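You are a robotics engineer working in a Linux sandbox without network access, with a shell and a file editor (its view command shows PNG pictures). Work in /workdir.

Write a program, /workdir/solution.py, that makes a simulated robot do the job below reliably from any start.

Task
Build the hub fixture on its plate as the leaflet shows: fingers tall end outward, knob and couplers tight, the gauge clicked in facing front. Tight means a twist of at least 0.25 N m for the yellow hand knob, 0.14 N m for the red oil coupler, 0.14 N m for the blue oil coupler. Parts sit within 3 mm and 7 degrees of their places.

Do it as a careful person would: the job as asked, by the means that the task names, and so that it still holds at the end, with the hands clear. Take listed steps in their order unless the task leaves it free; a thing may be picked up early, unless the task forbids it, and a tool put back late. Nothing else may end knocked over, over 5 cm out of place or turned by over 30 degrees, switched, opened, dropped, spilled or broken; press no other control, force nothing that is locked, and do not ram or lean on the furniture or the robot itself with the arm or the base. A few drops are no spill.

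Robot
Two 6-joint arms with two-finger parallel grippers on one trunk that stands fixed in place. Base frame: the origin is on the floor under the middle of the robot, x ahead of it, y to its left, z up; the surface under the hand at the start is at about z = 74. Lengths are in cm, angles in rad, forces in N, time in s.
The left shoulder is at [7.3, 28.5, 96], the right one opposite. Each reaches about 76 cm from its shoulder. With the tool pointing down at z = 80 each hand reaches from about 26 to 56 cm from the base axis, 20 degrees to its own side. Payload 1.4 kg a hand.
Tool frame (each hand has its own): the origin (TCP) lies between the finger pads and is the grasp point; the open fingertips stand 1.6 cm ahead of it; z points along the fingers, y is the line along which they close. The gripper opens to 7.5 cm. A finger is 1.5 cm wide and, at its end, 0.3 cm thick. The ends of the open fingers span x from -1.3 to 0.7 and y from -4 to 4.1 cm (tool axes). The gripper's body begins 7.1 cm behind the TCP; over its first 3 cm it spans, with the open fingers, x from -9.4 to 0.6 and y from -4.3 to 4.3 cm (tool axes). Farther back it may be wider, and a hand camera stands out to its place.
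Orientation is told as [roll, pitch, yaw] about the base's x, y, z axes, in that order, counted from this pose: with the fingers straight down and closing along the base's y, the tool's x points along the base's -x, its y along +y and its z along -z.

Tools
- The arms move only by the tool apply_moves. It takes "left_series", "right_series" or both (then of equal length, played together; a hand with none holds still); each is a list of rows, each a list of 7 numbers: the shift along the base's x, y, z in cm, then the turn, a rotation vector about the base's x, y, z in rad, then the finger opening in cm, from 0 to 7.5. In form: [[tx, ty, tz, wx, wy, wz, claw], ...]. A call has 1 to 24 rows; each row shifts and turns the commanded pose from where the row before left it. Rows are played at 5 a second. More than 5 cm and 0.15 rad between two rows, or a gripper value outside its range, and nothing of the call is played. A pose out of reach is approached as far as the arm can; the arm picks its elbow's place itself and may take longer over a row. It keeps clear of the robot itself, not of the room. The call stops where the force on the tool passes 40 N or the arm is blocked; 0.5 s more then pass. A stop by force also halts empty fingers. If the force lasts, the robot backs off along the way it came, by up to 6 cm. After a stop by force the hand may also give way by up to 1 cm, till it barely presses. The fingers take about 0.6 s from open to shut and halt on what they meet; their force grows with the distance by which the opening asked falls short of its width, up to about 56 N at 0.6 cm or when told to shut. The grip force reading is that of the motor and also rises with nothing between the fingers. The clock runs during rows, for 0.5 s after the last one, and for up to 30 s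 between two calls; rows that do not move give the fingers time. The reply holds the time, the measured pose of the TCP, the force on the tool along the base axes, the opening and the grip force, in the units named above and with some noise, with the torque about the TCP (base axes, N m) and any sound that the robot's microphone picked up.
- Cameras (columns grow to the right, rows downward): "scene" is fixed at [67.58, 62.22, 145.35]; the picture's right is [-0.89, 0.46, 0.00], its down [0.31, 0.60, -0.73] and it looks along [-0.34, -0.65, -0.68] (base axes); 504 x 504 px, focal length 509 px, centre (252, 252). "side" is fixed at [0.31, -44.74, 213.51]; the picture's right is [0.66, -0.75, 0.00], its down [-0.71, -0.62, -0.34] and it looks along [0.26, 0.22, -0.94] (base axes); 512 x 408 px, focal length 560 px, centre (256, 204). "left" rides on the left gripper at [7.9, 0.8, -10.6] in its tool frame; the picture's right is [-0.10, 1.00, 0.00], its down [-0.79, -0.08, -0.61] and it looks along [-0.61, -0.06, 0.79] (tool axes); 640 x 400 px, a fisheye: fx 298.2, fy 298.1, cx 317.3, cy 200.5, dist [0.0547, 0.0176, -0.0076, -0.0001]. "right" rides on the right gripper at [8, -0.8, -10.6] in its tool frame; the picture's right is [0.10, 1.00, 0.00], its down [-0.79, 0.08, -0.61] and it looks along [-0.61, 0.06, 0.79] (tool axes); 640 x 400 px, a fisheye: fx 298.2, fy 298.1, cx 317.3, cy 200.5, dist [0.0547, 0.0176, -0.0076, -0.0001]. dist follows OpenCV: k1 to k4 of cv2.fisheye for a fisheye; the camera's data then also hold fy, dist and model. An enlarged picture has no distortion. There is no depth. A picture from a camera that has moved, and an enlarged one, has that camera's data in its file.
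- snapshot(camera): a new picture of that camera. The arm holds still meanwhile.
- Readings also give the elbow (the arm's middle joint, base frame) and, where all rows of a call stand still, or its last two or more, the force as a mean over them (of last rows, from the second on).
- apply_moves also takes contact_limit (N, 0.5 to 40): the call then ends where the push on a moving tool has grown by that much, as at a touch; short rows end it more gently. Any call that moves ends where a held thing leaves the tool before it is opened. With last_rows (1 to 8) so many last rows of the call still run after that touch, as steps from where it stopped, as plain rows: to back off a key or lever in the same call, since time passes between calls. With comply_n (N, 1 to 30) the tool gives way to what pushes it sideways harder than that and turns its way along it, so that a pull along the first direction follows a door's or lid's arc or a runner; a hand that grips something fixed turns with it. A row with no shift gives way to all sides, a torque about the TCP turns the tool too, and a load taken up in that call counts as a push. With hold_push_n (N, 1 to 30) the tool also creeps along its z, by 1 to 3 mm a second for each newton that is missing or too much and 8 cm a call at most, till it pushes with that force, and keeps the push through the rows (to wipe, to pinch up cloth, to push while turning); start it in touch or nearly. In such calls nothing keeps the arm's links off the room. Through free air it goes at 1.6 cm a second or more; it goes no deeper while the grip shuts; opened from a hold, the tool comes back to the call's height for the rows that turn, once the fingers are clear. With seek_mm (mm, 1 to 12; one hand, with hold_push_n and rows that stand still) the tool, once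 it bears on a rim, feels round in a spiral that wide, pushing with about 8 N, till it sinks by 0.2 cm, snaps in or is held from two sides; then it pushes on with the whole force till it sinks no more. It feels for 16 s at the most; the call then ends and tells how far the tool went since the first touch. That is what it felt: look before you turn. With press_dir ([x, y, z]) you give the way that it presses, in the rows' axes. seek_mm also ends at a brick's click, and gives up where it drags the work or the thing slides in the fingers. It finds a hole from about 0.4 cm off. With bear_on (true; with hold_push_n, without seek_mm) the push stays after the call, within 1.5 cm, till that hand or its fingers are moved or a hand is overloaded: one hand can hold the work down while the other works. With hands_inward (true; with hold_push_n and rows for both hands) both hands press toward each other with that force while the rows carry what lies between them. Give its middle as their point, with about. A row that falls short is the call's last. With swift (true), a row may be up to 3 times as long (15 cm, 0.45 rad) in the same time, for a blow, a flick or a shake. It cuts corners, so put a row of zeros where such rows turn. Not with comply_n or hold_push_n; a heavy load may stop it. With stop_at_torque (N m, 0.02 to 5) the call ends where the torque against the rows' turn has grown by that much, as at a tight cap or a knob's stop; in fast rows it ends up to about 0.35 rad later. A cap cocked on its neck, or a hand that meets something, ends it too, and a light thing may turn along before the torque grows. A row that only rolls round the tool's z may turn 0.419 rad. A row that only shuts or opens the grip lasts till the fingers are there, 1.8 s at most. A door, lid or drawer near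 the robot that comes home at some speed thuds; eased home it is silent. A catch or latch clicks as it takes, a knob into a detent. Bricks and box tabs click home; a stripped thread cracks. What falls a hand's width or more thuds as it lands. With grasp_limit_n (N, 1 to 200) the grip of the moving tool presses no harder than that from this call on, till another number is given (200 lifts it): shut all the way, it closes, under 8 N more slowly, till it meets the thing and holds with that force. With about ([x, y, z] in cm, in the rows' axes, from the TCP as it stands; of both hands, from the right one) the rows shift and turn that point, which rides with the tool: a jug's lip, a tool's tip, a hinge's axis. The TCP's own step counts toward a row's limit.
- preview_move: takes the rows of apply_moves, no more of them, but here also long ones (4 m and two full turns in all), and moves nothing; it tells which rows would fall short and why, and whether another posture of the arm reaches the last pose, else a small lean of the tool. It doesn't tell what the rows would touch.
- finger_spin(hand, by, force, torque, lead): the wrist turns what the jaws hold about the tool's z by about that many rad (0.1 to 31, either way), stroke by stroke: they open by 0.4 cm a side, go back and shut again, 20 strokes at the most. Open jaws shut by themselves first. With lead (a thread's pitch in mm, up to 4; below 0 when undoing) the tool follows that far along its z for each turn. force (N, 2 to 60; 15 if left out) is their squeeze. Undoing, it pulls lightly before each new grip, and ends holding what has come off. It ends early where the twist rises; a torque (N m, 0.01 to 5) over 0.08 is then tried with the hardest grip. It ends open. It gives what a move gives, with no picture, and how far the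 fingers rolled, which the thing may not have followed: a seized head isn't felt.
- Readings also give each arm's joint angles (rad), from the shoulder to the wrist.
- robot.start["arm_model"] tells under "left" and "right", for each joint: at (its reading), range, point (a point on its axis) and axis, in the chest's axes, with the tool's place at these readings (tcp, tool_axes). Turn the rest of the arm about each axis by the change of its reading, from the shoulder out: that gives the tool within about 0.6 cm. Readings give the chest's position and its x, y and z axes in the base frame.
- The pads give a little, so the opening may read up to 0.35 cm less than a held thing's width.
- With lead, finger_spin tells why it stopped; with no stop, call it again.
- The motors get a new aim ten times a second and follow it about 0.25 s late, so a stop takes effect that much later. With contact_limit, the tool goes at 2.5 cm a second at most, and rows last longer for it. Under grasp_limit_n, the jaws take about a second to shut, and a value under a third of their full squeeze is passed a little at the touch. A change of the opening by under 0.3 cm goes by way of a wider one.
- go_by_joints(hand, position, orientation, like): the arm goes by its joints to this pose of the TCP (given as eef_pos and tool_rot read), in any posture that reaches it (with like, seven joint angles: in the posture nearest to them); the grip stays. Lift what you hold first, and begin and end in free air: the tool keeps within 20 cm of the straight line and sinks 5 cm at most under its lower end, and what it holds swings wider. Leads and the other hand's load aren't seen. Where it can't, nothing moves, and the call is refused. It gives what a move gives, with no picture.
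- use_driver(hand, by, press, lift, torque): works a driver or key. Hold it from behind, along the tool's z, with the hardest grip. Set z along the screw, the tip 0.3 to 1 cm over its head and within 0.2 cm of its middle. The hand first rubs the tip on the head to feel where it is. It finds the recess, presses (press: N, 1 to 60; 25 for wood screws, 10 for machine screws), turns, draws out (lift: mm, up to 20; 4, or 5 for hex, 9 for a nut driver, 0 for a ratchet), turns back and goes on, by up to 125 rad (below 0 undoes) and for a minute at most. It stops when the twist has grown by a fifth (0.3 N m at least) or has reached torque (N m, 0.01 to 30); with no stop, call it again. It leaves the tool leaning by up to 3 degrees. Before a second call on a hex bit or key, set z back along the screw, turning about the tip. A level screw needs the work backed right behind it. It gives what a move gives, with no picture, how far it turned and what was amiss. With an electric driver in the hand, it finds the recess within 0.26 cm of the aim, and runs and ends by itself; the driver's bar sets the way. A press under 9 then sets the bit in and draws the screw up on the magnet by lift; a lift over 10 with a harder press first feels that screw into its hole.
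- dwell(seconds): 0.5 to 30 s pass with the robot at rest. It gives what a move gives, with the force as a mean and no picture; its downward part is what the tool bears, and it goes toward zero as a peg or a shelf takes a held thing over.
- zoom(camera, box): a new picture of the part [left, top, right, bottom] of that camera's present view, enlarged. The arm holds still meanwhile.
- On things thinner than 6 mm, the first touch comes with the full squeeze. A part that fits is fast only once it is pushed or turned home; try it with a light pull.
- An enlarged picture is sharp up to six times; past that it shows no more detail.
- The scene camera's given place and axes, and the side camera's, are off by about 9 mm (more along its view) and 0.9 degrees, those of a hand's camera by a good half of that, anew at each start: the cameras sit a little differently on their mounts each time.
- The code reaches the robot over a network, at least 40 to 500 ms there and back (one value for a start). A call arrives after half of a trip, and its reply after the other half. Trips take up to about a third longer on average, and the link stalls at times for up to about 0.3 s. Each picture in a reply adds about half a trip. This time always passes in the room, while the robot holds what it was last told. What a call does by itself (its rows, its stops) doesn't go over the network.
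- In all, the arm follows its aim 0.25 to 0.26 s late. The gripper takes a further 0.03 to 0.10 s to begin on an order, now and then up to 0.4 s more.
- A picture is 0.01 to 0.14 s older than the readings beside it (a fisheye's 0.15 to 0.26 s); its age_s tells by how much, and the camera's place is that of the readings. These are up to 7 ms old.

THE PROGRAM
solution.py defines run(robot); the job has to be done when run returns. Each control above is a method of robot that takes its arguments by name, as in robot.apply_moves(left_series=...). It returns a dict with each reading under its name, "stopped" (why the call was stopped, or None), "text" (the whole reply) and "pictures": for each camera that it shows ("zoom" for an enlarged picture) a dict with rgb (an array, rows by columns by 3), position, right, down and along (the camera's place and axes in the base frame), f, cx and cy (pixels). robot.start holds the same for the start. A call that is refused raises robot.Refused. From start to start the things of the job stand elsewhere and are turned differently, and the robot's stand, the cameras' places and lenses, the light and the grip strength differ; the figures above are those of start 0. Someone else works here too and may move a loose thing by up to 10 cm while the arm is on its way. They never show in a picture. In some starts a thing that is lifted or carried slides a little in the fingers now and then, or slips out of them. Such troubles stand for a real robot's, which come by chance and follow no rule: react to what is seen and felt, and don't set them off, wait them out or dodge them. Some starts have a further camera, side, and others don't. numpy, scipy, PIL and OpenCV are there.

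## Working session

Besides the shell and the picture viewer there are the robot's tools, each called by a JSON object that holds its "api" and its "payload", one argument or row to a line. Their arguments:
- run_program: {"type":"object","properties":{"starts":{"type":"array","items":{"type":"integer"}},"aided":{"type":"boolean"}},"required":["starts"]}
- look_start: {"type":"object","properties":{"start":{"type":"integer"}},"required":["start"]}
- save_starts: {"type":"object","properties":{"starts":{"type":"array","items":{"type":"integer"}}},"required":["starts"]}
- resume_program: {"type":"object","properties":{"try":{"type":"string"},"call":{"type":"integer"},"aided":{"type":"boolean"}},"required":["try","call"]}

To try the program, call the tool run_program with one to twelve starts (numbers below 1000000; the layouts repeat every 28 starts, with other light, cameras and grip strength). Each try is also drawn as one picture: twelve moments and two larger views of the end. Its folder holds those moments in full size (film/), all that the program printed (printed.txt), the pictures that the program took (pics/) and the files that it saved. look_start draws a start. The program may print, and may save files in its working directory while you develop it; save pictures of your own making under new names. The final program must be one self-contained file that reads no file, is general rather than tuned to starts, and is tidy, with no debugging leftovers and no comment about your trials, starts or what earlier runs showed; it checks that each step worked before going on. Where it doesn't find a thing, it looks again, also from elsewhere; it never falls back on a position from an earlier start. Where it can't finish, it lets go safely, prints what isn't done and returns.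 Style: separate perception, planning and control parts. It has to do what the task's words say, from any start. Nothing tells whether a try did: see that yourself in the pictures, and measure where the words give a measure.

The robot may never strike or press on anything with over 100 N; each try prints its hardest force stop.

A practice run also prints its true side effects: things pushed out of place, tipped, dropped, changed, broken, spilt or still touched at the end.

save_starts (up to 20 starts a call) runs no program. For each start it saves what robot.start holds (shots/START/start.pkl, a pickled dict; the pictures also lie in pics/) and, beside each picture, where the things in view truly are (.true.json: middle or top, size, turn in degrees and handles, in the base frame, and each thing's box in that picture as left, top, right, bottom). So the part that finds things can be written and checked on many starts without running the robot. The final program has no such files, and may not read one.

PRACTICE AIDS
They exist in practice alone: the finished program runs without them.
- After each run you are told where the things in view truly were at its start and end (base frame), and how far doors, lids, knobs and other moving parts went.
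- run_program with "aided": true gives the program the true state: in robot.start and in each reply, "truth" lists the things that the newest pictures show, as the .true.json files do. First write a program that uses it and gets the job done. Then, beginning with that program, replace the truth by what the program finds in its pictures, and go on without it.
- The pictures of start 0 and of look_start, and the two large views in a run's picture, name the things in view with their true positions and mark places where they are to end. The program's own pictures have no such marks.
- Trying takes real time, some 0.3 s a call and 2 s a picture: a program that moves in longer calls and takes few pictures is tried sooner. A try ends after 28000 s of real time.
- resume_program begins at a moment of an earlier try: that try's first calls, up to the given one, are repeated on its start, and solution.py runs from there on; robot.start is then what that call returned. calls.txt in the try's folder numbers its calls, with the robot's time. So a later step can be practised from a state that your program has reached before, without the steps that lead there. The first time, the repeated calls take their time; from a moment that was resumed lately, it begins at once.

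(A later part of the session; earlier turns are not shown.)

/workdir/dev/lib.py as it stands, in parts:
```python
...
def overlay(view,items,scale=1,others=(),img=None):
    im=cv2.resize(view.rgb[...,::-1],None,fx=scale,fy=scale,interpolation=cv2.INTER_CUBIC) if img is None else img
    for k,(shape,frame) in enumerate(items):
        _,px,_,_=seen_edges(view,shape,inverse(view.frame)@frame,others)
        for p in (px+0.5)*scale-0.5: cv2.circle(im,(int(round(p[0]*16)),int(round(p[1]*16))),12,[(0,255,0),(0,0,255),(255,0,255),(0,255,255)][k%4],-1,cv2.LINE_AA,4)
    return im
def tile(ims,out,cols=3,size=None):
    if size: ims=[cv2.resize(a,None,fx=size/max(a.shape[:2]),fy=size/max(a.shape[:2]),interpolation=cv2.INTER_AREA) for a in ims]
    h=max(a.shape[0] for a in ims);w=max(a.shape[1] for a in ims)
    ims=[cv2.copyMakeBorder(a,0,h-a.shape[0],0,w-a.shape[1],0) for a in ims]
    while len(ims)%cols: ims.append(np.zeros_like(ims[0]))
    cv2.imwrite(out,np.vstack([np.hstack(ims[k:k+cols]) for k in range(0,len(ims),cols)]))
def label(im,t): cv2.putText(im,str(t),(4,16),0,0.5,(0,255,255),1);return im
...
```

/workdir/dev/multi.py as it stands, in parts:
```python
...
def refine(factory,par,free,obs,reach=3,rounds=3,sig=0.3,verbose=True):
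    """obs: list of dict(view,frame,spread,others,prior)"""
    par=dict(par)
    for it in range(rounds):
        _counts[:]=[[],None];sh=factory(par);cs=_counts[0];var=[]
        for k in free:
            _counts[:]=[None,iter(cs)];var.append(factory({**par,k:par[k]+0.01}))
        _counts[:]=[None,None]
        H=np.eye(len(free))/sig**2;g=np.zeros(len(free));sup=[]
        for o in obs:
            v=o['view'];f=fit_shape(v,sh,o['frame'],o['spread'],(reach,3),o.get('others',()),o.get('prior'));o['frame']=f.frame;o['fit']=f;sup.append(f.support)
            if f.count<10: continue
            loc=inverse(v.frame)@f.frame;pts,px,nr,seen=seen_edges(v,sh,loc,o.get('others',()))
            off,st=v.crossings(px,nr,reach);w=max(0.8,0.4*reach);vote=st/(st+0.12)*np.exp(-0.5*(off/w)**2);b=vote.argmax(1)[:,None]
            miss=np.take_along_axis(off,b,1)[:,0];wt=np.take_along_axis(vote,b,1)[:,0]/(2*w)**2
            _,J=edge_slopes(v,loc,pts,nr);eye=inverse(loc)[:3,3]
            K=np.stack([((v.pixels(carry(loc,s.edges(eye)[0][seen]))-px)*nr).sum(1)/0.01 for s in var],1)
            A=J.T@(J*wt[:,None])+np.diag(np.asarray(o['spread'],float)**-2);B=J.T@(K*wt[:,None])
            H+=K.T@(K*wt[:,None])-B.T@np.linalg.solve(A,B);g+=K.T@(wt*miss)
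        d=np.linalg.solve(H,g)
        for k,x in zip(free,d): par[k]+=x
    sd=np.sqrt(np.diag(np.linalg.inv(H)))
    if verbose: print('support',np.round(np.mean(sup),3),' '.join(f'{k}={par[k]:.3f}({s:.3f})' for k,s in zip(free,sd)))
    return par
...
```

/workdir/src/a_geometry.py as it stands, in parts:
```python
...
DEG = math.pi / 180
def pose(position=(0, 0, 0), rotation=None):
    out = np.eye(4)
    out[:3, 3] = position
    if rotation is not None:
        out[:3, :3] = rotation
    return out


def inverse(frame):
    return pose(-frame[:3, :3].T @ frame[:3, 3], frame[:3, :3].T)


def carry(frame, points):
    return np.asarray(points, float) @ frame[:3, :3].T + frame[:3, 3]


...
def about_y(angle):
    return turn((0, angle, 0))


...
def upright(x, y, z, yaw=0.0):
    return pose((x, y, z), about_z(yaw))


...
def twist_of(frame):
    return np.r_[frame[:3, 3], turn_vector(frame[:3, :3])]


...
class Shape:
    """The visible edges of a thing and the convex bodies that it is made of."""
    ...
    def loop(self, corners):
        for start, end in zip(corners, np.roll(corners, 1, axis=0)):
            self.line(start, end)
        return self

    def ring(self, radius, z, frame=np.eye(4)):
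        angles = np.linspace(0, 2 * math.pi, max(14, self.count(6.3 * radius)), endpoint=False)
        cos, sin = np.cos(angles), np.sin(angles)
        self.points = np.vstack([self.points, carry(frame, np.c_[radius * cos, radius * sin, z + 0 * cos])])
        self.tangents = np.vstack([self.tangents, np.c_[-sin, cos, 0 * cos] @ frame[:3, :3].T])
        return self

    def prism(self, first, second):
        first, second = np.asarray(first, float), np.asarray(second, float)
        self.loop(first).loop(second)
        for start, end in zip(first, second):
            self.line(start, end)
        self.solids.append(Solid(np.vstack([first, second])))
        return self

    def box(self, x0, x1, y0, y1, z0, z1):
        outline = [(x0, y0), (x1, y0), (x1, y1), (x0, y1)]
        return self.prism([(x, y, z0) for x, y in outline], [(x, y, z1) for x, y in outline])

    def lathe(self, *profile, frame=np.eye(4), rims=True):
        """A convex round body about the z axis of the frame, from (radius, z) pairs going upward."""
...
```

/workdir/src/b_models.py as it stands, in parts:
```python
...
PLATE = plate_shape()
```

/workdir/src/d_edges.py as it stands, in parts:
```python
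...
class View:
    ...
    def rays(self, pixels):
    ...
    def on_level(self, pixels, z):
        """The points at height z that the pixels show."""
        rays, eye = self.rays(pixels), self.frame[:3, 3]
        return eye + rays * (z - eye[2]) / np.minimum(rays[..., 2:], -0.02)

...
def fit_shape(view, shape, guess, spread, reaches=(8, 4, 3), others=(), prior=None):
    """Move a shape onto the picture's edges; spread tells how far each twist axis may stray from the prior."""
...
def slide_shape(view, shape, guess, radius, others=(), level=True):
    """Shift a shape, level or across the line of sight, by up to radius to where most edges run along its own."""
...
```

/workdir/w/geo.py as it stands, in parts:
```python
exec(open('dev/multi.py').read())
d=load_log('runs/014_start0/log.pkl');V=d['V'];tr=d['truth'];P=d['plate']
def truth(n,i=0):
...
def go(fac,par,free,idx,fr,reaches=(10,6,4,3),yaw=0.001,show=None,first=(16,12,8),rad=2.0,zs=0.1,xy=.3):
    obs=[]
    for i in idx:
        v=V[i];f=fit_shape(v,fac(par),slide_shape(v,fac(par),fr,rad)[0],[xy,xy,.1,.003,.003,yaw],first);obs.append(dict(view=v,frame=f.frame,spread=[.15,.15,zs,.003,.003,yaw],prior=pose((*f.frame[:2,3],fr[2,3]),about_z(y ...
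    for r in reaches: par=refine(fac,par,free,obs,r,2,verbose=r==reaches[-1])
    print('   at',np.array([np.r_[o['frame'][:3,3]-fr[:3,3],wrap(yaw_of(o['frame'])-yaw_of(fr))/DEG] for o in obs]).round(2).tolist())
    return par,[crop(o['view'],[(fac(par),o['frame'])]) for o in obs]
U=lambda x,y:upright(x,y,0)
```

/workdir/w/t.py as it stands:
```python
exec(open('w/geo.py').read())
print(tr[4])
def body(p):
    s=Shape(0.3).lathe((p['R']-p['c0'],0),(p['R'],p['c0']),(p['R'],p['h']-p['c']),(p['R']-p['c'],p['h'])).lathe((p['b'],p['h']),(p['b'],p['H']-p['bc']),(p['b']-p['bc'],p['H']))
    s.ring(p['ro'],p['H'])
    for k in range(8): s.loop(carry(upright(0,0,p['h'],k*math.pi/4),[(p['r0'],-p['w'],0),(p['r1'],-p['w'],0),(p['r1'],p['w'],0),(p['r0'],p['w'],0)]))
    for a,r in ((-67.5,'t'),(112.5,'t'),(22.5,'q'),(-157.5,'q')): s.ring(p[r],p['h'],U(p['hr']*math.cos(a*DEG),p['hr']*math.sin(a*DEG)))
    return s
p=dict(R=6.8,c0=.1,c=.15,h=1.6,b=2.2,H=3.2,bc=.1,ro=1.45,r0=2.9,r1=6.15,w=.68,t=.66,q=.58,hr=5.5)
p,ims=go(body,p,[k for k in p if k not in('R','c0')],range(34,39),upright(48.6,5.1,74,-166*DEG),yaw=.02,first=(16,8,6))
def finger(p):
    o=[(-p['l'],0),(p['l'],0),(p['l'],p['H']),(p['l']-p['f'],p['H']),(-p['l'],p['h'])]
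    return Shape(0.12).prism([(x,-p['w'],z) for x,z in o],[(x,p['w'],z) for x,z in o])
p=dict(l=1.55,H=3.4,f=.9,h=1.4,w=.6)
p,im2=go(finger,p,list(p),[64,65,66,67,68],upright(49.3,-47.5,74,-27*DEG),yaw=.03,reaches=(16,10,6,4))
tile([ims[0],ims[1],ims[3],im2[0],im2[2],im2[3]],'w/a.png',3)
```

View /workdir/w/a.png

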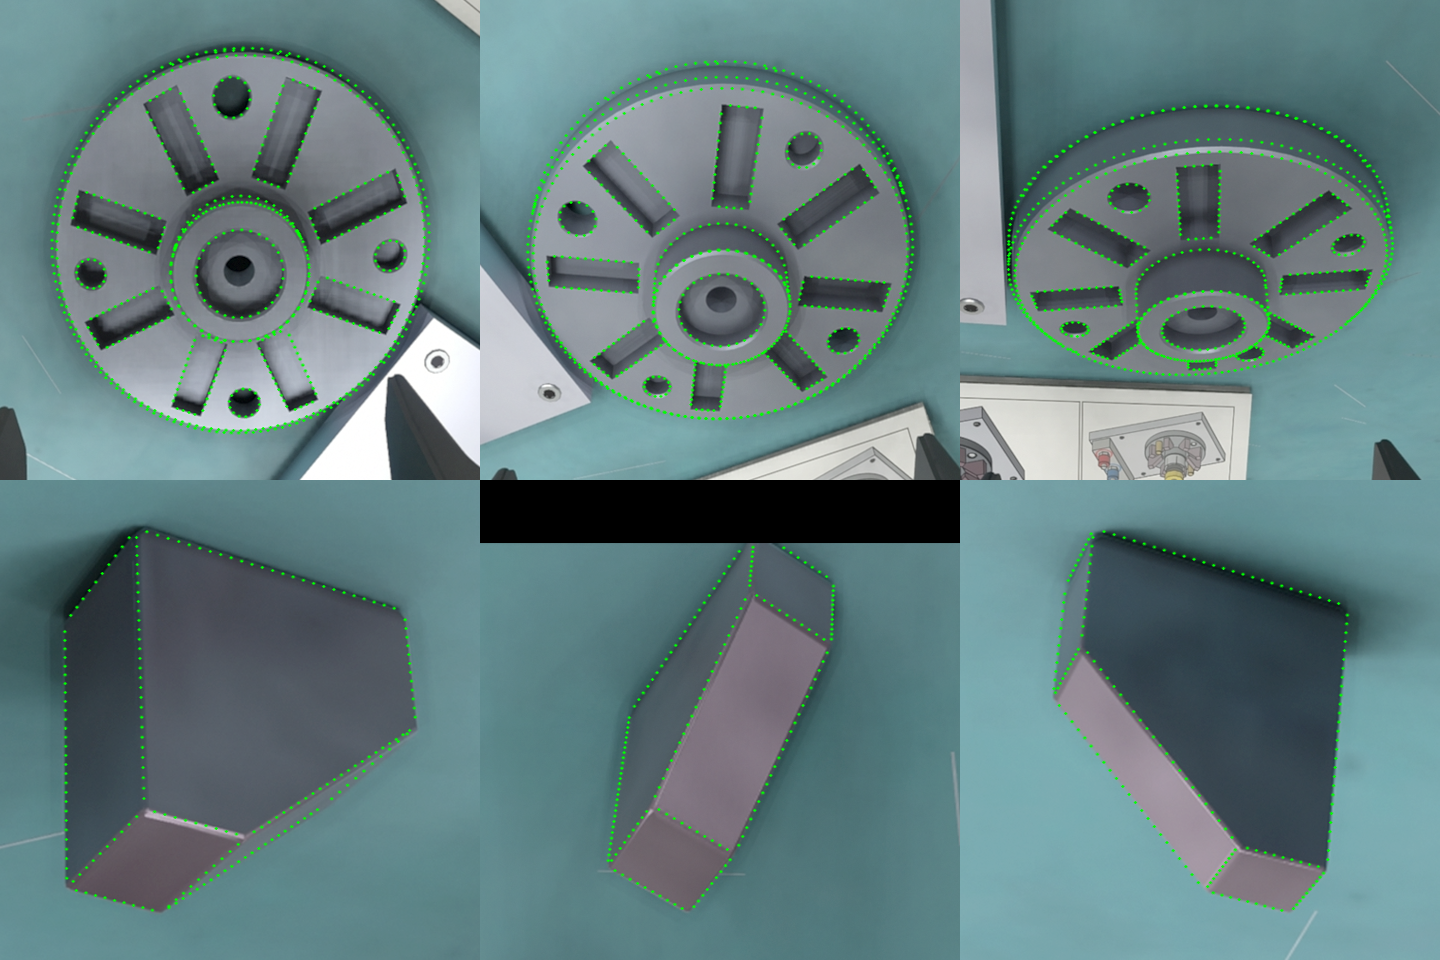

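```bash
cd /workdir; cat > w/t2.py <<'E'
exec(open('w/t.py').read().split("p=dict(R=6.8")[0].replace("print(tr[4])",""))
def finger(p):
    o=[(-p['l'],0),(p['l'],0),(p['l'],p['H']),(p['l']-p['f'],p['H']),(-p['l'],p['h'])]
    return Shape(0.12).prism([(x,-p['w'],z) for x,z in o],[(x,p['w'],z) for x,z in o])
for z in (73.7,73.4):
    p=dict(R=6.8,c0=.1,c=.1,h=1.6,b=2.4,H=3.2,bc=.1,ro=1.5,r0=2.98,r1=6.2,w=.63,t=.62,q=.54,hr=5.5)
    p,ims=go(body,p,[k for k in p if k not in('c0',)],range(34,39),upright(48,4.6,z,-167.2*DEG),yaw=.02,first=(8,6),reaches=(4,3,3))
    p=dict(l=1.55,H=3.4,f=1.05,h=1.5,w=.6)
    p,im2=go(finger,p,list(p),[64,65,66,67,68],upright(48.3,-48,z,-27.7*DEG),yaw=.03,reaches=(10,6,4))
# plate, all views
obs=[]
for v in V:
    if v.tag in('cal','survey','ports','hole','stud','rack2'):
        f=fit_shape(v,PLATE,slide_shape(v,PLATE,P,0.6)[0],[.2,.2,.2,.005,.005,.005],(8,4,3))
        if f.support>0.6 and f.count>60: obs.append(dict(view=v,frame=f.frame,spread=[.1,.1,.1,.003,.003,.003],prior=P))
def plate(p):
    s=Shape(0.4)
    s.box(-p['hx'],p['hx'],p['y0'],p['y1'],-p['th'],0).box(-p['mx'],p['mx'],p['py']-p['mw'],p['py']+p['mw'],0,p['mh'])
    for m in (1,-1):
        s.ring(p['dr'],0,U(m*p['dx'],-m*p['dy']))
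        for y in (p['s0'],p['s1']): s.ring(p['sr'],p['sz'],U(m*p['sx'],y)).ring(p['si'],p['sz'],U(m*p['sx'],y))
    for x in (-p['px'],0):
        for r in ('ro','ri','pr'): s.ring(p[r],p['mh'],U(x,p['py']))
    s.ring(p['gr'],p['mh'],U(p['px'],p['py']))
    s.lathe((p['tr'],0),(p['tr'],p['tz']),rims=False).ring(p['tt'],p['tz'])
    return s
for th in (1.6,2.0):
    p=dict(PL,th=th)
    for r in (4,3): p=refine(plate,p,list(p),obs,r,2,verbose=r==3)
tile([overlay(o['view'],[(plate(p),o['frame'])]) for o in obs if o['view'].tag in('ports','hole','stud')][:9:1][2:8],'w/a.png',3)
E
OMP_NUM_THREADS=1 python w/t2.py
```

```text
support 0.865 R=6.711(0.013) c=0.091(0.005) h=1.587(0.011) b=2.365(0.007) H=3.218(0.016) bc=0.060(0.011) ro=1.490(0.010) r0=2.947(0.011) r1=6.138(0.014) w=0.620(0.004) t=0.586(0.011) q=0.603(0.009) hr=5.436(0.014)
support 0.863 R=6.709(0.013) c=0.091(0.005) h=1.586(0.011) b=2.365(0.007) H=3.224(0.016) bc=0.067(0.010) ro=1.488(0.010) r0=2.946(0.011) r1=6.136(0.014) w=0.620(0.004) t=0.586(0.011) q=0.603(0.009) hr=5.435(0.014)
   at [[0.09, -0.16, 0.01, 0.08], [-0.18, -0.06, -0.04, 0.01], [-0.03, -0.12, -0.07, -0.02], [-0.53, -0.3, -0.03, -0.04], [-0.31, 0.04, -0.14, -0.12]]
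support 0.754 l=1.545(0.006) H=3.395(0.013) f=1.074(0.011) h=1.518(0.013) w=0.589(0.004)
   at [[0.03, -0.01, 0.2, 1.63], [-0.04, -0.09, 0.19, -0.58], [-0.6, -0.1, -0.11, 0.33], [-0.57, -0.25, -0.14, -0.59], [-0.88, -0.06, -0.07, -0.58]]
support 0.87 R=6.784(0.013) c=0.092(0.005) h=1.598(0.011) b=2.392(0.007) H=3.203(0.015) bc=0.010(0.009) ro=1.510(0.010) r0=2.979(0.011) r1=6.205(0.014) w=0.627(0.004) t=0.592(0.011) q=0.609(0.009) hr=5.495(0.014)
support 0.893 R=6.780(0.013) c=0.092(0.005) h=1.604(0.011) b=2.395(0.007) H=3.205(0.014) bc=-0.002(0.008) ro=1.511(0.010) r0=2.977(0.011) r1=6.201(0.014) w=0.626(0.004) t=0.592(0.011) q=0.610(0.009) hr=5.492(0.014)
   at [[0.04, -0.2, 0.03, 0.08], [-0.03, -0.13, -0.01, 0.01], [-0.03, -0.3, -0.03, -0.02], [-0.29, -0.24, 0.1, -0.04], [-0.17, -0.17, -0.02, -0.12]]
support 0.682 l=1.528(0.006) H=3.433(0.013) f=1.075(0.012) h=1.555(0.014) w=0.589(0.004)
   at [[0.02, 0.33, 0.18, -1.19], [0.1, 0.66, 0.07, -2.71], [-0.4, -0.11, -0.13, 0.3], [-0.6, -0.47, 0.01, -0.51], [-0.57, -0.3, -0.1, -0.24]]
support 0.856 hx=8.497(0.006) y0=-16.935(0.015) y1=9.032(0.011) th=1.640(0.019) mx=7.989(0.009) py=-14.439(0.011) mw=2.008(0.005) mh=2.489(0.008) dr=0.596(0.007) dx=2.093(0.011) dy=5.062(0.011) s0=-9.943(0.012) s1=7.810(0.015) sr=0.226(0.007) si=0.216(0.006) sz=0.123(0.009) sx=7.283(0.008) px=5.777(0.008) ro=1.821(0.005) ri=1.506(0.005) pr=0.494(0.009) gr=0.488(0.014) tr=0.493(0.003) tz=9.403(0.017) tt=0.395(0.005)
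support 0.867 hx=8.496(0.006) y0=-16.928(0.015) y1=9.031(0.011) th=1.995(0.016) mx=7.987(0.009) py=-14.428(0.011) mw=2.007(0.005) mh=2.490(0.008) dr=0.594(0.007) dx=2.092(0.011) dy=5.060(0.011) s0=-9.934(0.012) s1=7.808(0.014) sr=0.226(0.006) si=0.216(0.006) sz=0.125(0.009) sx=7.281(0.008) px=5.775(0.008) ro=1.821(0.005) ri=1.506(0.005) pr=0.494(0.009) gr=0.486(0.014) tr=0.493(0.003) tz=9.403(0.017) tt=0.395(0.005)
```

View /workdir/w/a.png

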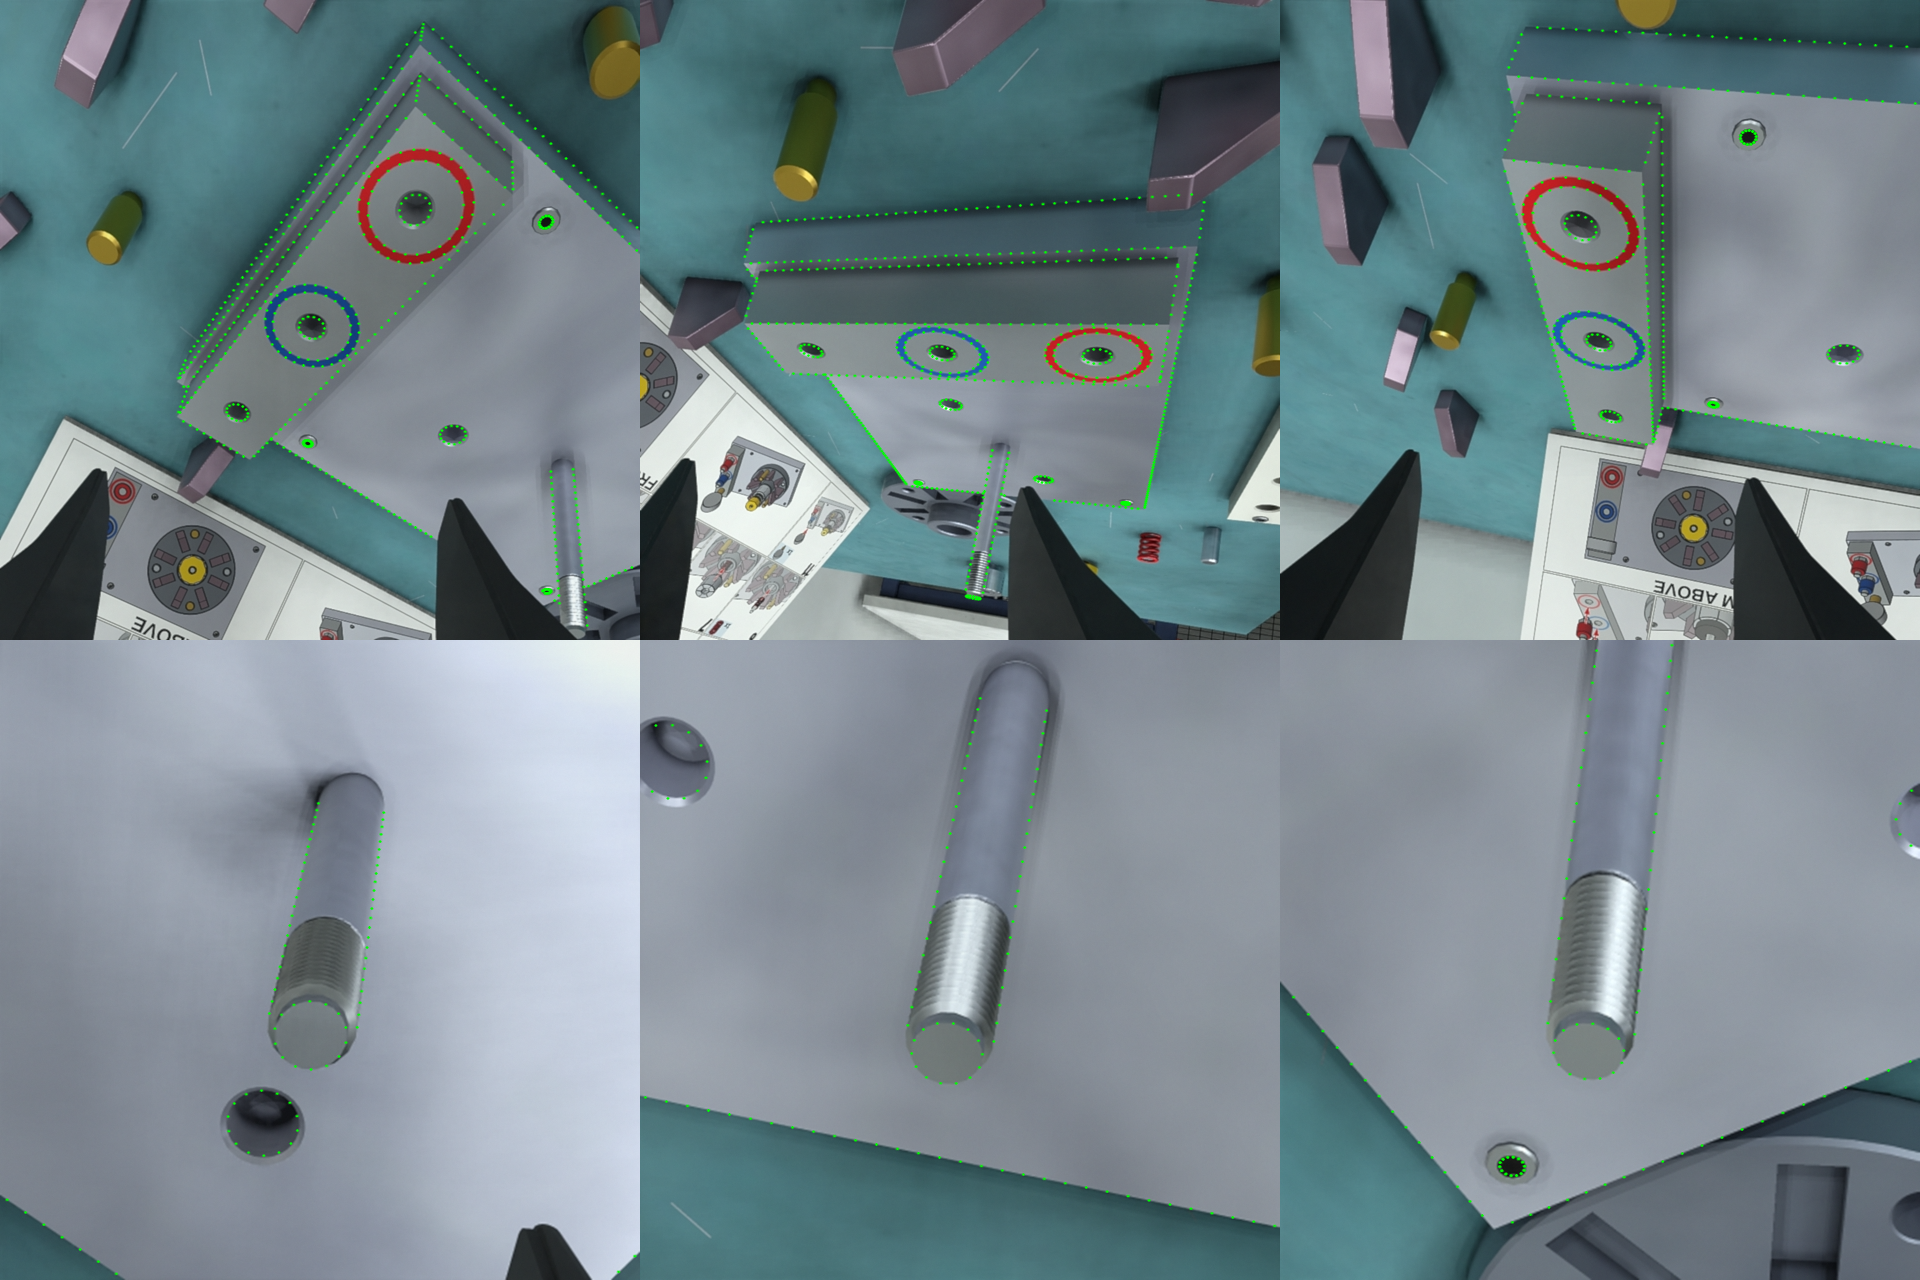

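```bash
cd /workdir; python - <<'E'
s=open('/workdir/w/geo.py').read()
s=s.replace("P=d['plate']","P=d['plate'];Z=73.55")
open('/workdir/w/geo.py','w').write(s)
E
cat > w/t.py <<'E'
exec(open('w/geo.py').read())
O=[]
def collet(p): return Shape(0.12).lathe((p['f'],0),(p['f'],p['fh'])).lathe((p['R'],p['fh']),(p['R'],p['H']-p['c']),(p['R']-p['c'],p['H'])).ring(p['b'],p['H'])
p=dict(f=1.45,fh=.6,R=2.3,H=3.4,c=.1,b=1.02);p,im=go(collet,p,list(p),range(39,44),upright(50,29.8,Z));O+=im[1::3]
def cone(p): return Shape(0.12).lathe((p['f'],0),(p['R'],p['a']),(p['R'],p['b']),(p['t'],p['H'])).ring(p['i'],p['H'])
p=dict(f=.9,a=.9,R=1.9,b=2.0,t=1.4,H=2.4,i=.58);p,im=go(cone,p,['a','b','t','i','R'],[44,45],upright(22.6,-9.5,Z));O+=im
def spring(p): return Shape(0.08).lathe((p['R'],0),(p['R'],p['H'])).ring(p['i'],p['H'])
p=dict(R=.85,H=2.2,i=.57);p,im=go(spring,p,list(p),range(49,54),upright(32.5,10,Z));O+=im[3:4]
def dowel(p): return Shape(0.08).lathe((p['R']-p['c'],0),(p['R'],p['c']),(p['R'],p['H']-p['c']),(p['R']-p['c'],p['H']))
p=dict(R=.6,H=2.8,c=.13);p,im=go(dowel,p,list(p),[54,55,56,58],upright(28.3,6.3,Z),rad=1);O+=im[1:2]
def pin(p): return Shape(0.08).lathe((p['f'],0),(p['f'],p['fh'])).lathe((p['R'],p['fh']),(p['R'],p['H']-p['c']),(p['R']-p['c'],p['H']))
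p=dict(f=.5,fh=.7,R=.7,H=3.7,c=.13);p,im=go(pin,p,list(p),[59,60,61,62,63],upright(44.8,-33.6,Z));O+=im[2::2]
def knob(p): return Shape(0.15).lathe((p['R'],0),(p['R'],p['H'])).ring(p['i'],p['H'])
p=dict(R=1.9,H=1.5,i=.55);p,im=go(knob,p,list(p),range(69,74),upright(*V[69].on_level(np.array([437,400.]),75)[:2],Z),reaches=(10,8,8));O+=im[::3]
tile(O,'w/a.png',5,390)
E
OMP_NUM_THREADS=1 python w/t.py
```

```text
support 0.12 f=1.412(0.031) fh=1.998(0.037) R=2.162(0.007) H=4.680(0.028) c=0.012(0.007) b=0.965(0.010)
   at [[0.02, -0.13, -0.03, 0.0], [-0.21, -0.0, 0.03, 0.0], [0.2, -0.3, 0.01, -0.0], [0.09, 0.01, -0.05, 0.0], [-0.06, -0.16, 0.01, 0.0]]
support 0.883 a=1.002(0.024) b=2.049(0.011) t=1.396(0.005) i=0.593(0.005) R=1.890(0.006)
   at [[-0.47, -0.46, 0.02, -0.0], [-0.37, -0.48, -0.0, -0.0]]
support 0.719 R=0.850(0.002) H=2.151(0.008) i=0.553(0.003)
   at [[-0.08, 0.22, 0.08, 0.0], [-0.0, 0.13, -0.02, -0.0], [-0.22, -0.1, -0.06, -0.0], [0.03, 0.16, 0.03, -0.0], [-0.24, 0.13, -0.01, 0.0]]
support 0.832 R=0.599(0.002) H=2.769(0.012) c=0.116(0.004)
   at [[-0.37, 0.21, 0.07, -0.0], [-0.32, -0.08, 0.02, -0.0], [-0.33, -0.07, -0.08, 0.0], [-0.44, 0.12, 0.0, -0.0]]
support 0.767 f=0.463(0.007) fh=0.727(0.015) R=0.681(0.002) H=3.663(0.013) c=0.121(0.004)
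   at [[-0.95, -0.56, -0.07, -0.0], [-0.84, -0.64, -0.05, -0.0], [-0.94, -0.52, -0.04, 0.0], [-1.41, -0.3, -0.06, 0.0], [-0.67, -0.26, 0.07, 0.0]]
support 0.443 R=2.034(0.009) H=1.495(0.023) i=0.547(0.014)
support 0.499 R=2.058(0.008) H=1.510(0.024) i=0.543(0.013)
   at [[0.01, 0.09, -0.03, 0.0], [0.21, -0.15, -0.03, -0.0], [0.46, 0.28, 0.04, -0.0], [0.4, 0.69, 0.09, -0.0], [0.35, -0.05, 0.06, -0.0]]
```

View /workdir/w/a.png

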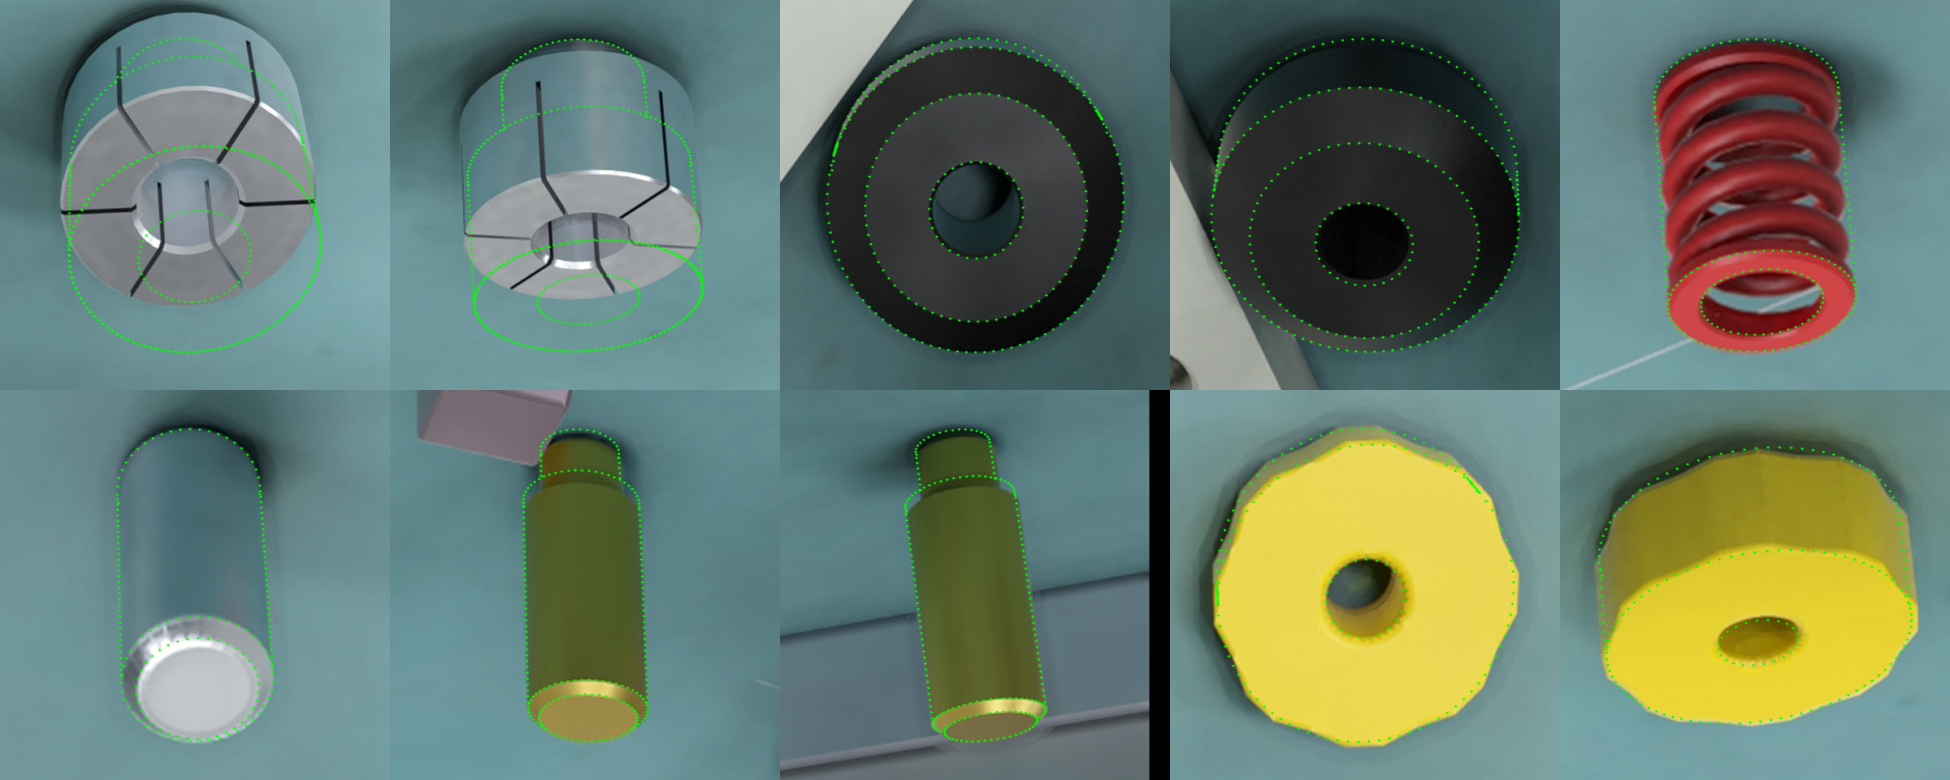

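```bash
cd /workdir; cat > w/t.py <<'E'
exec(open('w/geo.py').read())
O=[]
def collet(p): return Shape(0.12).lathe((p['f'],0),(p['f'],p['fh']),rims=False).ring(p['f'],0).lathe((p['R'],p['fh']),(p['R'],p['H']-p['c']),(p['R']-p['c'],p['H'])).ring(p['b'],p['H'])
p=dict(f=1.45,fh=.8,R=2.3,H=3.4,c=.1,b=1.05);p,im=go(collet,p,['f','fh','R','H','c','b'],range(40,44),upright(50,29.8,Z),reaches=(6,4,3));O+=im[0:3:2]
def pin(p): return Shape(0.08).lathe((p['f']-p['fc'],0),(p['f'],p['fc']),(p['f'],p['fh']),rims=False).ring(p['f'],p['fc']).lathe((p['R'],p['fh']),(p['R'],p['H']-p['c']),(p['R']-p['c'],p['H']))
p=dict(f=.49,fc=.1,fh=.9,R=.7,H=3.7,c=.12);p,im=go(pin,p,list(p),[59,60,61,62,63],upright(44,-34.1,Z-.1));O+=im[4:]
def knob(p):
    o=[((p['r'] if a==22.5 else p['R'])*np.array([math.cos((k*45+a)*DEG),math.sin((k*45+a)*DEG)])) for k in range(8) for a in(-p['a']*20,p['a']*20,22.5)]
    s=Shape(0.15).lathe((1.9,0),(1.9,p['H']),rims=False);s.walls=[]
    return s.loop([(*x,0) for x in o]).loop([(*x,p['H']) for x in o]).ring(p['i'],p['H'])
p=dict(R=2.11,r=1.98,a=.37,H=1.5,i=.55);c=V[69].on_level(np.array([437,400.]),75)[:2]
yaw=max(np.arange(0,45,5)*DEG,key=lambda a:fit_shape(V[69],knob(p),upright(*c,Z,a),[.2,.2,.1,.003,.003,.05],(12,8,4)).support)
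p,im=go(knob,p,list(p),range(69,74),upright(*c,Z,yaw),reaches=(6,4,4),yaw=.05);O+=im[:1]
# rack: triangulate by hand picked pixels (of the 386 px tiles)
def tri(*obs):
    A=np.zeros((3,3));b=np.zeros(3)
    for i,u,w in obs:
        v=V[i];r=v.rays(np.array([u%386.4,w%386.4])*640/386.4);M=np.eye(3)-np.outer(r,r);A+=M;b+=M@v.frame[:3,3]
    x=np.linalg.solve(A,b);return (carry(inverse(P),x)+[0,0,2]).round(2)
print('blue top',tri((74,216,1370),(75,591,1405),(76,957,1402),(77,1345,1402),(78,1716,1369)))
print('red top',tri((74,263,1190),(75,732,1445),(76,990,1505),(77,1483,1475),(78,1727,1530)))
print('dial',tri((75,432,1350),(77,1200,1311),(78,1729,1200),(80,611,1753)))
print('screw',tri((75,399,1302),(77,1200,1258),(79,171,1736),(80,575,1730)))
print('corner',tri((79,132,1745),(80,545,1703),(77,1191,1213)),tri((79,192,1700),(82,1342,1703)),tri((76,1035,1490),(78,1812,1545)))
tile(O,'w/a.png',4,390)
tile([label(v.rgb[...,::-1].copy(),f'{i} {v.tag}') for i,v in enumerate(V) if v.tag=='survey'][:16],'w/b.png',4,480)
E
OMP_NUM_THREADS=1 python w/t.py
```

```text
support 0.128 f=2.721(0.018) fh=-0.328(0.300) R=2.376(0.008) H=2.476(0.033) c=0.068(0.007) b=1.068(0.010)
   at [[-0.1, -0.12, 0.03, -0.0], [0.13, -0.34, -0.04, 0.0], [0.28, 0.0, -0.01, 0.0], [0.06, 0.02, -0.02, 0.0]]
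support 0.866 f=0.476(0.005) fc=0.084(0.055) fh=0.844(0.054) R=0.683(0.003) H=3.609(0.051) c=0.119(0.005)
   at [[-0.02, -0.13, 0.01, -0.0], [0.1, -0.19, 0.03, -0.0], [-0.1, -0.01, 0.08, -0.0], [-0.23, 0.28, -0.06, 0.0], [0.13, 0.28, 0.04, 0.0]]
support 0.817 R=2.145(0.006) r=2.023(0.009) a=0.378(0.026) H=1.414(0.011) i=0.552(0.008)
support 0.814 R=2.146(0.006) r=2.025(0.009) a=0.378(0.026) H=1.415(0.011) i=0.552(0.008)
   at [[-0.01, 0.12, -0.03, -2.3], [0.19, -0.25, -0.06, -2.01], [0.55, 0.29, 0.04, -2.23], [0.4, 0.71, 0.15, -2.32], [0.43, -0.22, 0.04, -1.86]]
blue top [-14.89 -25.6    5.42]
red top [-14.9  -19.47   5.47]
dial [-15.88 -31.76   5.97]
screw [-14.93 -33.7    2.1 ]
corner [-13.78 -35.19  -1.55] [-16.59 -34.36   1.83] [-17.03 -17.53   2.69]
```

View /workdir/w/a.png

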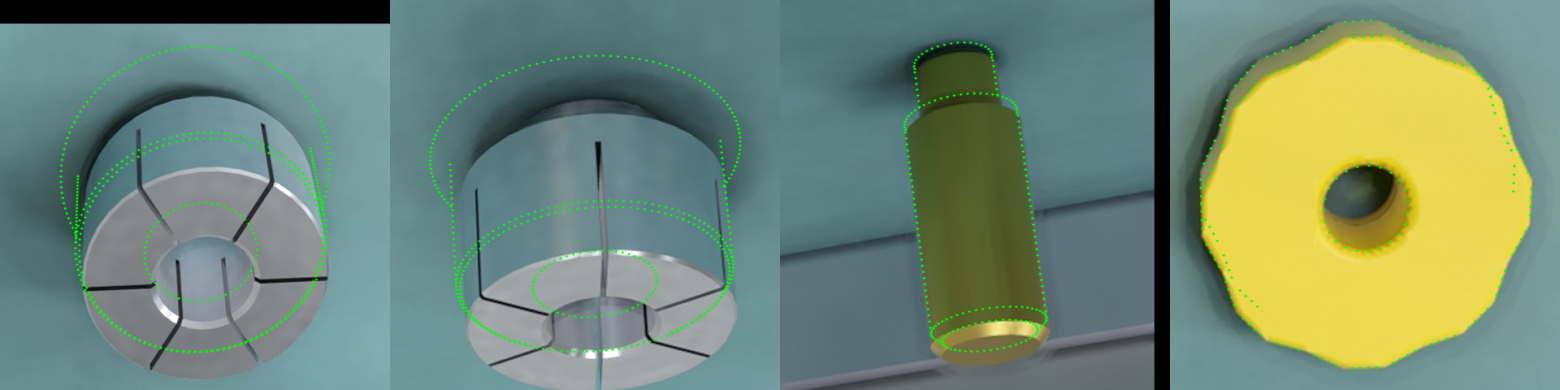

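View /workdir/w/b.png

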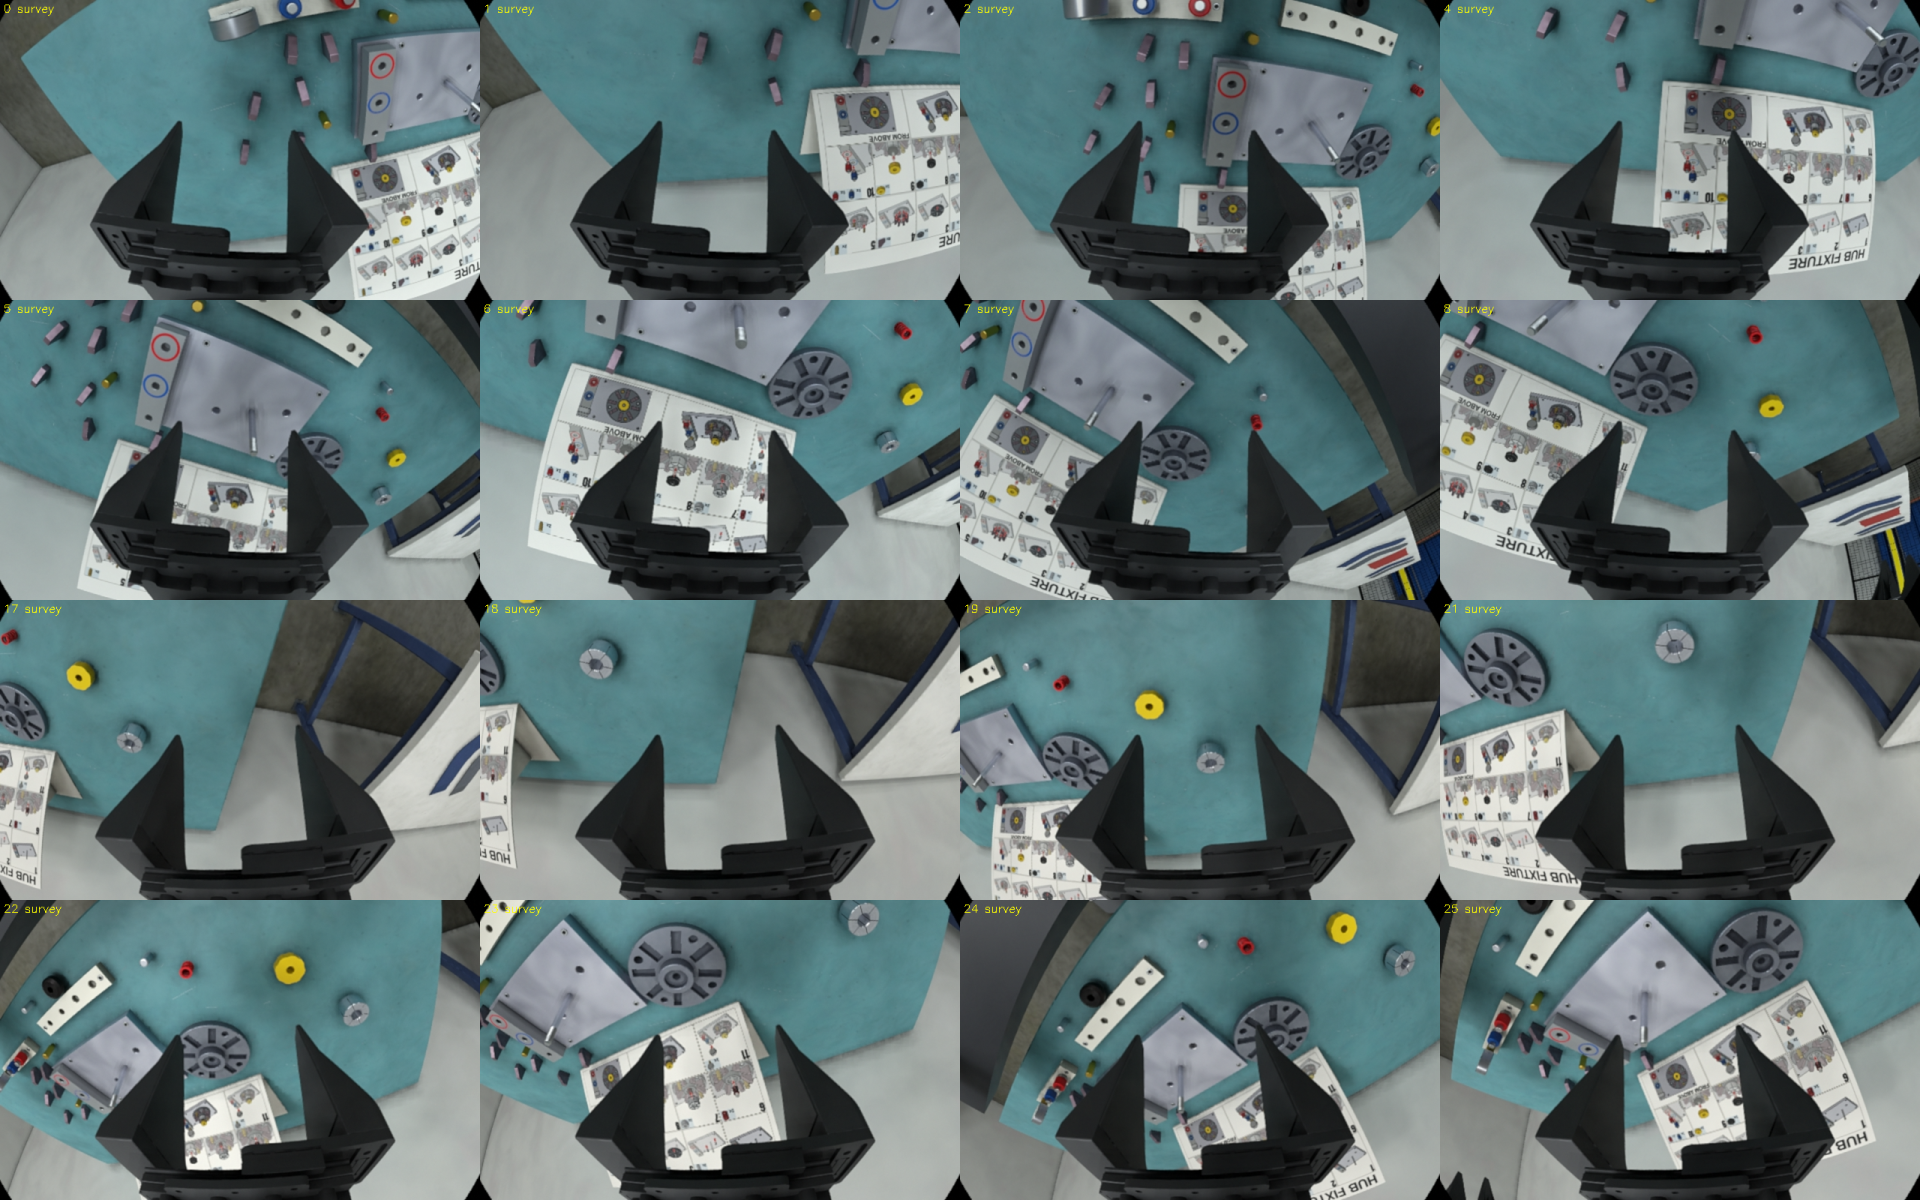

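```bash
cd /workdir; python - <<'E'
s=open('dev/multi.py').read()
s=s.replace("g+=K.T@(wt*miss)","g+=K.T@(wt*miss)-B.T@np.linalg.solve(A,J.T@(wt*miss)-np.diag(np.asarray(o['spread'],float)**-2)@twist_of(inverse(o['prior'])@o['frame']))").replace("par[k]+=x","par[k]+=np.clip(x,-.06,.06)")
open('dev/multi.py','w').write(s)
E
cat > w/t.py <<'E'
exec(open('w/geo.py').read())
O=[]
def collet(p): return Shape(0.12).lathe((p['f'],0),(p['f'],p['fh']),rims=False).ring(p['f'],0).lathe((p['R'],p['fh']),(p['R'],p['H']-p['c']),(p['R']-p['c'],p['H'])).ring(p['b'],p['H'])
p=dict(f=1.45,fh=.9,R=2.3,H=3.4,c=.1,b=1.05);p,im=go(collet,p,['f','fh','c','b'],range(40,44),upright(50,29.8,Z),reaches=(12,8,4,3));O+=im[2:3]
def coupler(p):
    s=Shape(0.1).lathe((p['R'],p['a']),(p['R'],p['b']-p['c']),(p['R']-p['c'],p['b'])).lathe((p['n'],p['b']),(p['n'],p['H']-.1),rims=False).ring(p['t'],p['H']).ring(p['n'],p['b'])
    return s
p=dict(R=1.05,a=.6,b=2.5,c=.1,n=.52,H=3.45,t=.45);p,im=go(coupler,p,list(p),[74,75,76,77,78,80,82],P@upright(-14.9,-25.6,0),reaches=(12,8,6,4,3),rad=.6);O+=im[1:4]
def gauge(p):
    F=pose((0,0,p['h']),about_y(math.pi/2))
    return Shape(0.15).lathe((p['R']-p['c'],-p['a']),(p['R'],p['c']-p['a']),(p['R'],p['b']),frame=F).lathe((p['s'],0),(p['s'],1.9)).ring(p['d'],-p['a'],F).ring(p['e'],-p['a'],F)
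p=dict(R=2.1,c=.1,a=.9,b=.9,h=4,s=.7,d=1.88,e=.2);p,im=go(gauge,p,list(p),[75,76,77,78,79,80,81,82,83],P@upright(-14.9,-31.76,0),reaches=(16,12,8,6,4,3),rad=.6,yaw=.02);O+=[im[k] for k in(0,5,7,8)]
def rack(p):
    s=Shape(0.3).box(-p['w'],p['w'],-p['l'],p['l'],0,p['h'])
    for m in(1,-1): s.ring(.21,p['h']+.13,U(0,m*p['s']))
    return s
p=dict(w=1.6,l=9.4,h=2,s=8.1);p,im=go(rack,p,list(p),[74,75,76,77,78,79,80,81,82,83,0,2],P@upright(-14.9,-25.6,-2),reaches=(12,8,6,4,3),rad=.6,yaw=.01);O+=[im[-1]]
idx=[i for i,v in enumerate(V) if v.tag=='rack2']+[2,5,22,24]
p=dict(w=1.6,l=9.4,h=1,s=8.1);p,im=go(rack,p,list(p),idx,P@upright(-14.7,-0.5,-2),reaches=(12,8,6,4,3),rad=2,yaw=.01);O+=[im[0]]
tile(O,'w/a.png',5,390)
E
OMP_NUM_THREADS=1 python w/t.py
```

```text
support 0.873 f=1.489(0.010) fh=0.878(0.007) c=0.053(0.002) b=1.025(0.004)
   at [[-0.19, 0.04, -0.15, 0.0], [0.19, -0.34, -0.23, -0.0], [0.12, 0.04, -0.01, 0.0], [0.0, -0.06, -0.01, -0.0]]
support 0.629 R=1.176(0.005) a=0.793(0.083) b=2.668(0.077) c=0.098(0.005) n=0.558(0.006) H=3.493(0.075) t=0.590(0.005)
   at [[-0.01, 0.08, -0.01, 0.0], [-0.03, 0.03, 0.07, -0.0], [-0.01, -0.05, 0.06, -0.0], [0.11, -0.08, 0.01, -0.0], [0.17, 0.04, 0.05, -0.0], [0.06, 0.13, 0.05, -0.0], [0.11, 0.1, -0.02, 0.0]]
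support 0.545 R=2.223(0.006) c=0.067(0.004) a=0.917(0.016) b=1.088(0.017) h=4.041(0.029) s=0.653(0.014) d=2.038(0.009) e=0.005(0.013)
   at [[-0.03, 0.26, 0.0, 0.71], [-0.15, 0.21, -0.01, 1.2], [-0.34, 0.19, 0.07, -0.33], [0.03, 0.24, -0.01, 1.81], [-0.14, 0.4, 0.05, 0.23], [0.29, 0.02, -0.05, -1.05], [-0.12, 0.46, 0.02, -0.46], [-0.17, 0.79, 0.09, -1.34], [0.1, 0.95, -0.11, 0.47]]
support 0.613 w=1.604(0.006) l=9.313(0.034) h=1.983(0.015) s=8.090(0.032)
   at [[-0.25, 0.42, 0.02, 0.08], [-0.21, 0.13, 0.03, 0.24], [-0.23, -0.32, -0.04, 0.11], [-0.08, 0.32, -0.0, -0.61], [-0.01, -0.53, -0.01, 0.21], [-0.23, 0.5, -0.0, 0.32], [-0.12, 0.51, 0.0, 0.2], [0.4, 0.64, -0.04, -0.48], [-0.04, 0.74, -0.01, 0.11], [0.06, 0.44, -0.02, 0.71], [0.26, 0.03, 0.01, -0.71], [0.17, -0.21, -0.03, 0.24]]
support 0.761 w=1.870(0.008) l=9.398(0.033) h=0.938(0.048) s=8.119(0.037)
   at [[-0.73, 0.88, -0.08, -0.2], [-1.17, 1.32, 0.01, -0.06], [-0.59, 1.93, 0.06, -0.3], [-1.11, 1.73, 0.11, 0.53], [2.17, 0.22, -0.04, -0.46], [-0.82, 1.35, -0.03, 0.19], [-0.68, 2.13, 0.05, 0.13], [-0.91, 1.27, 0.02, -0.2], [-0.81, 0.65, -0.02, -0.24]]
```

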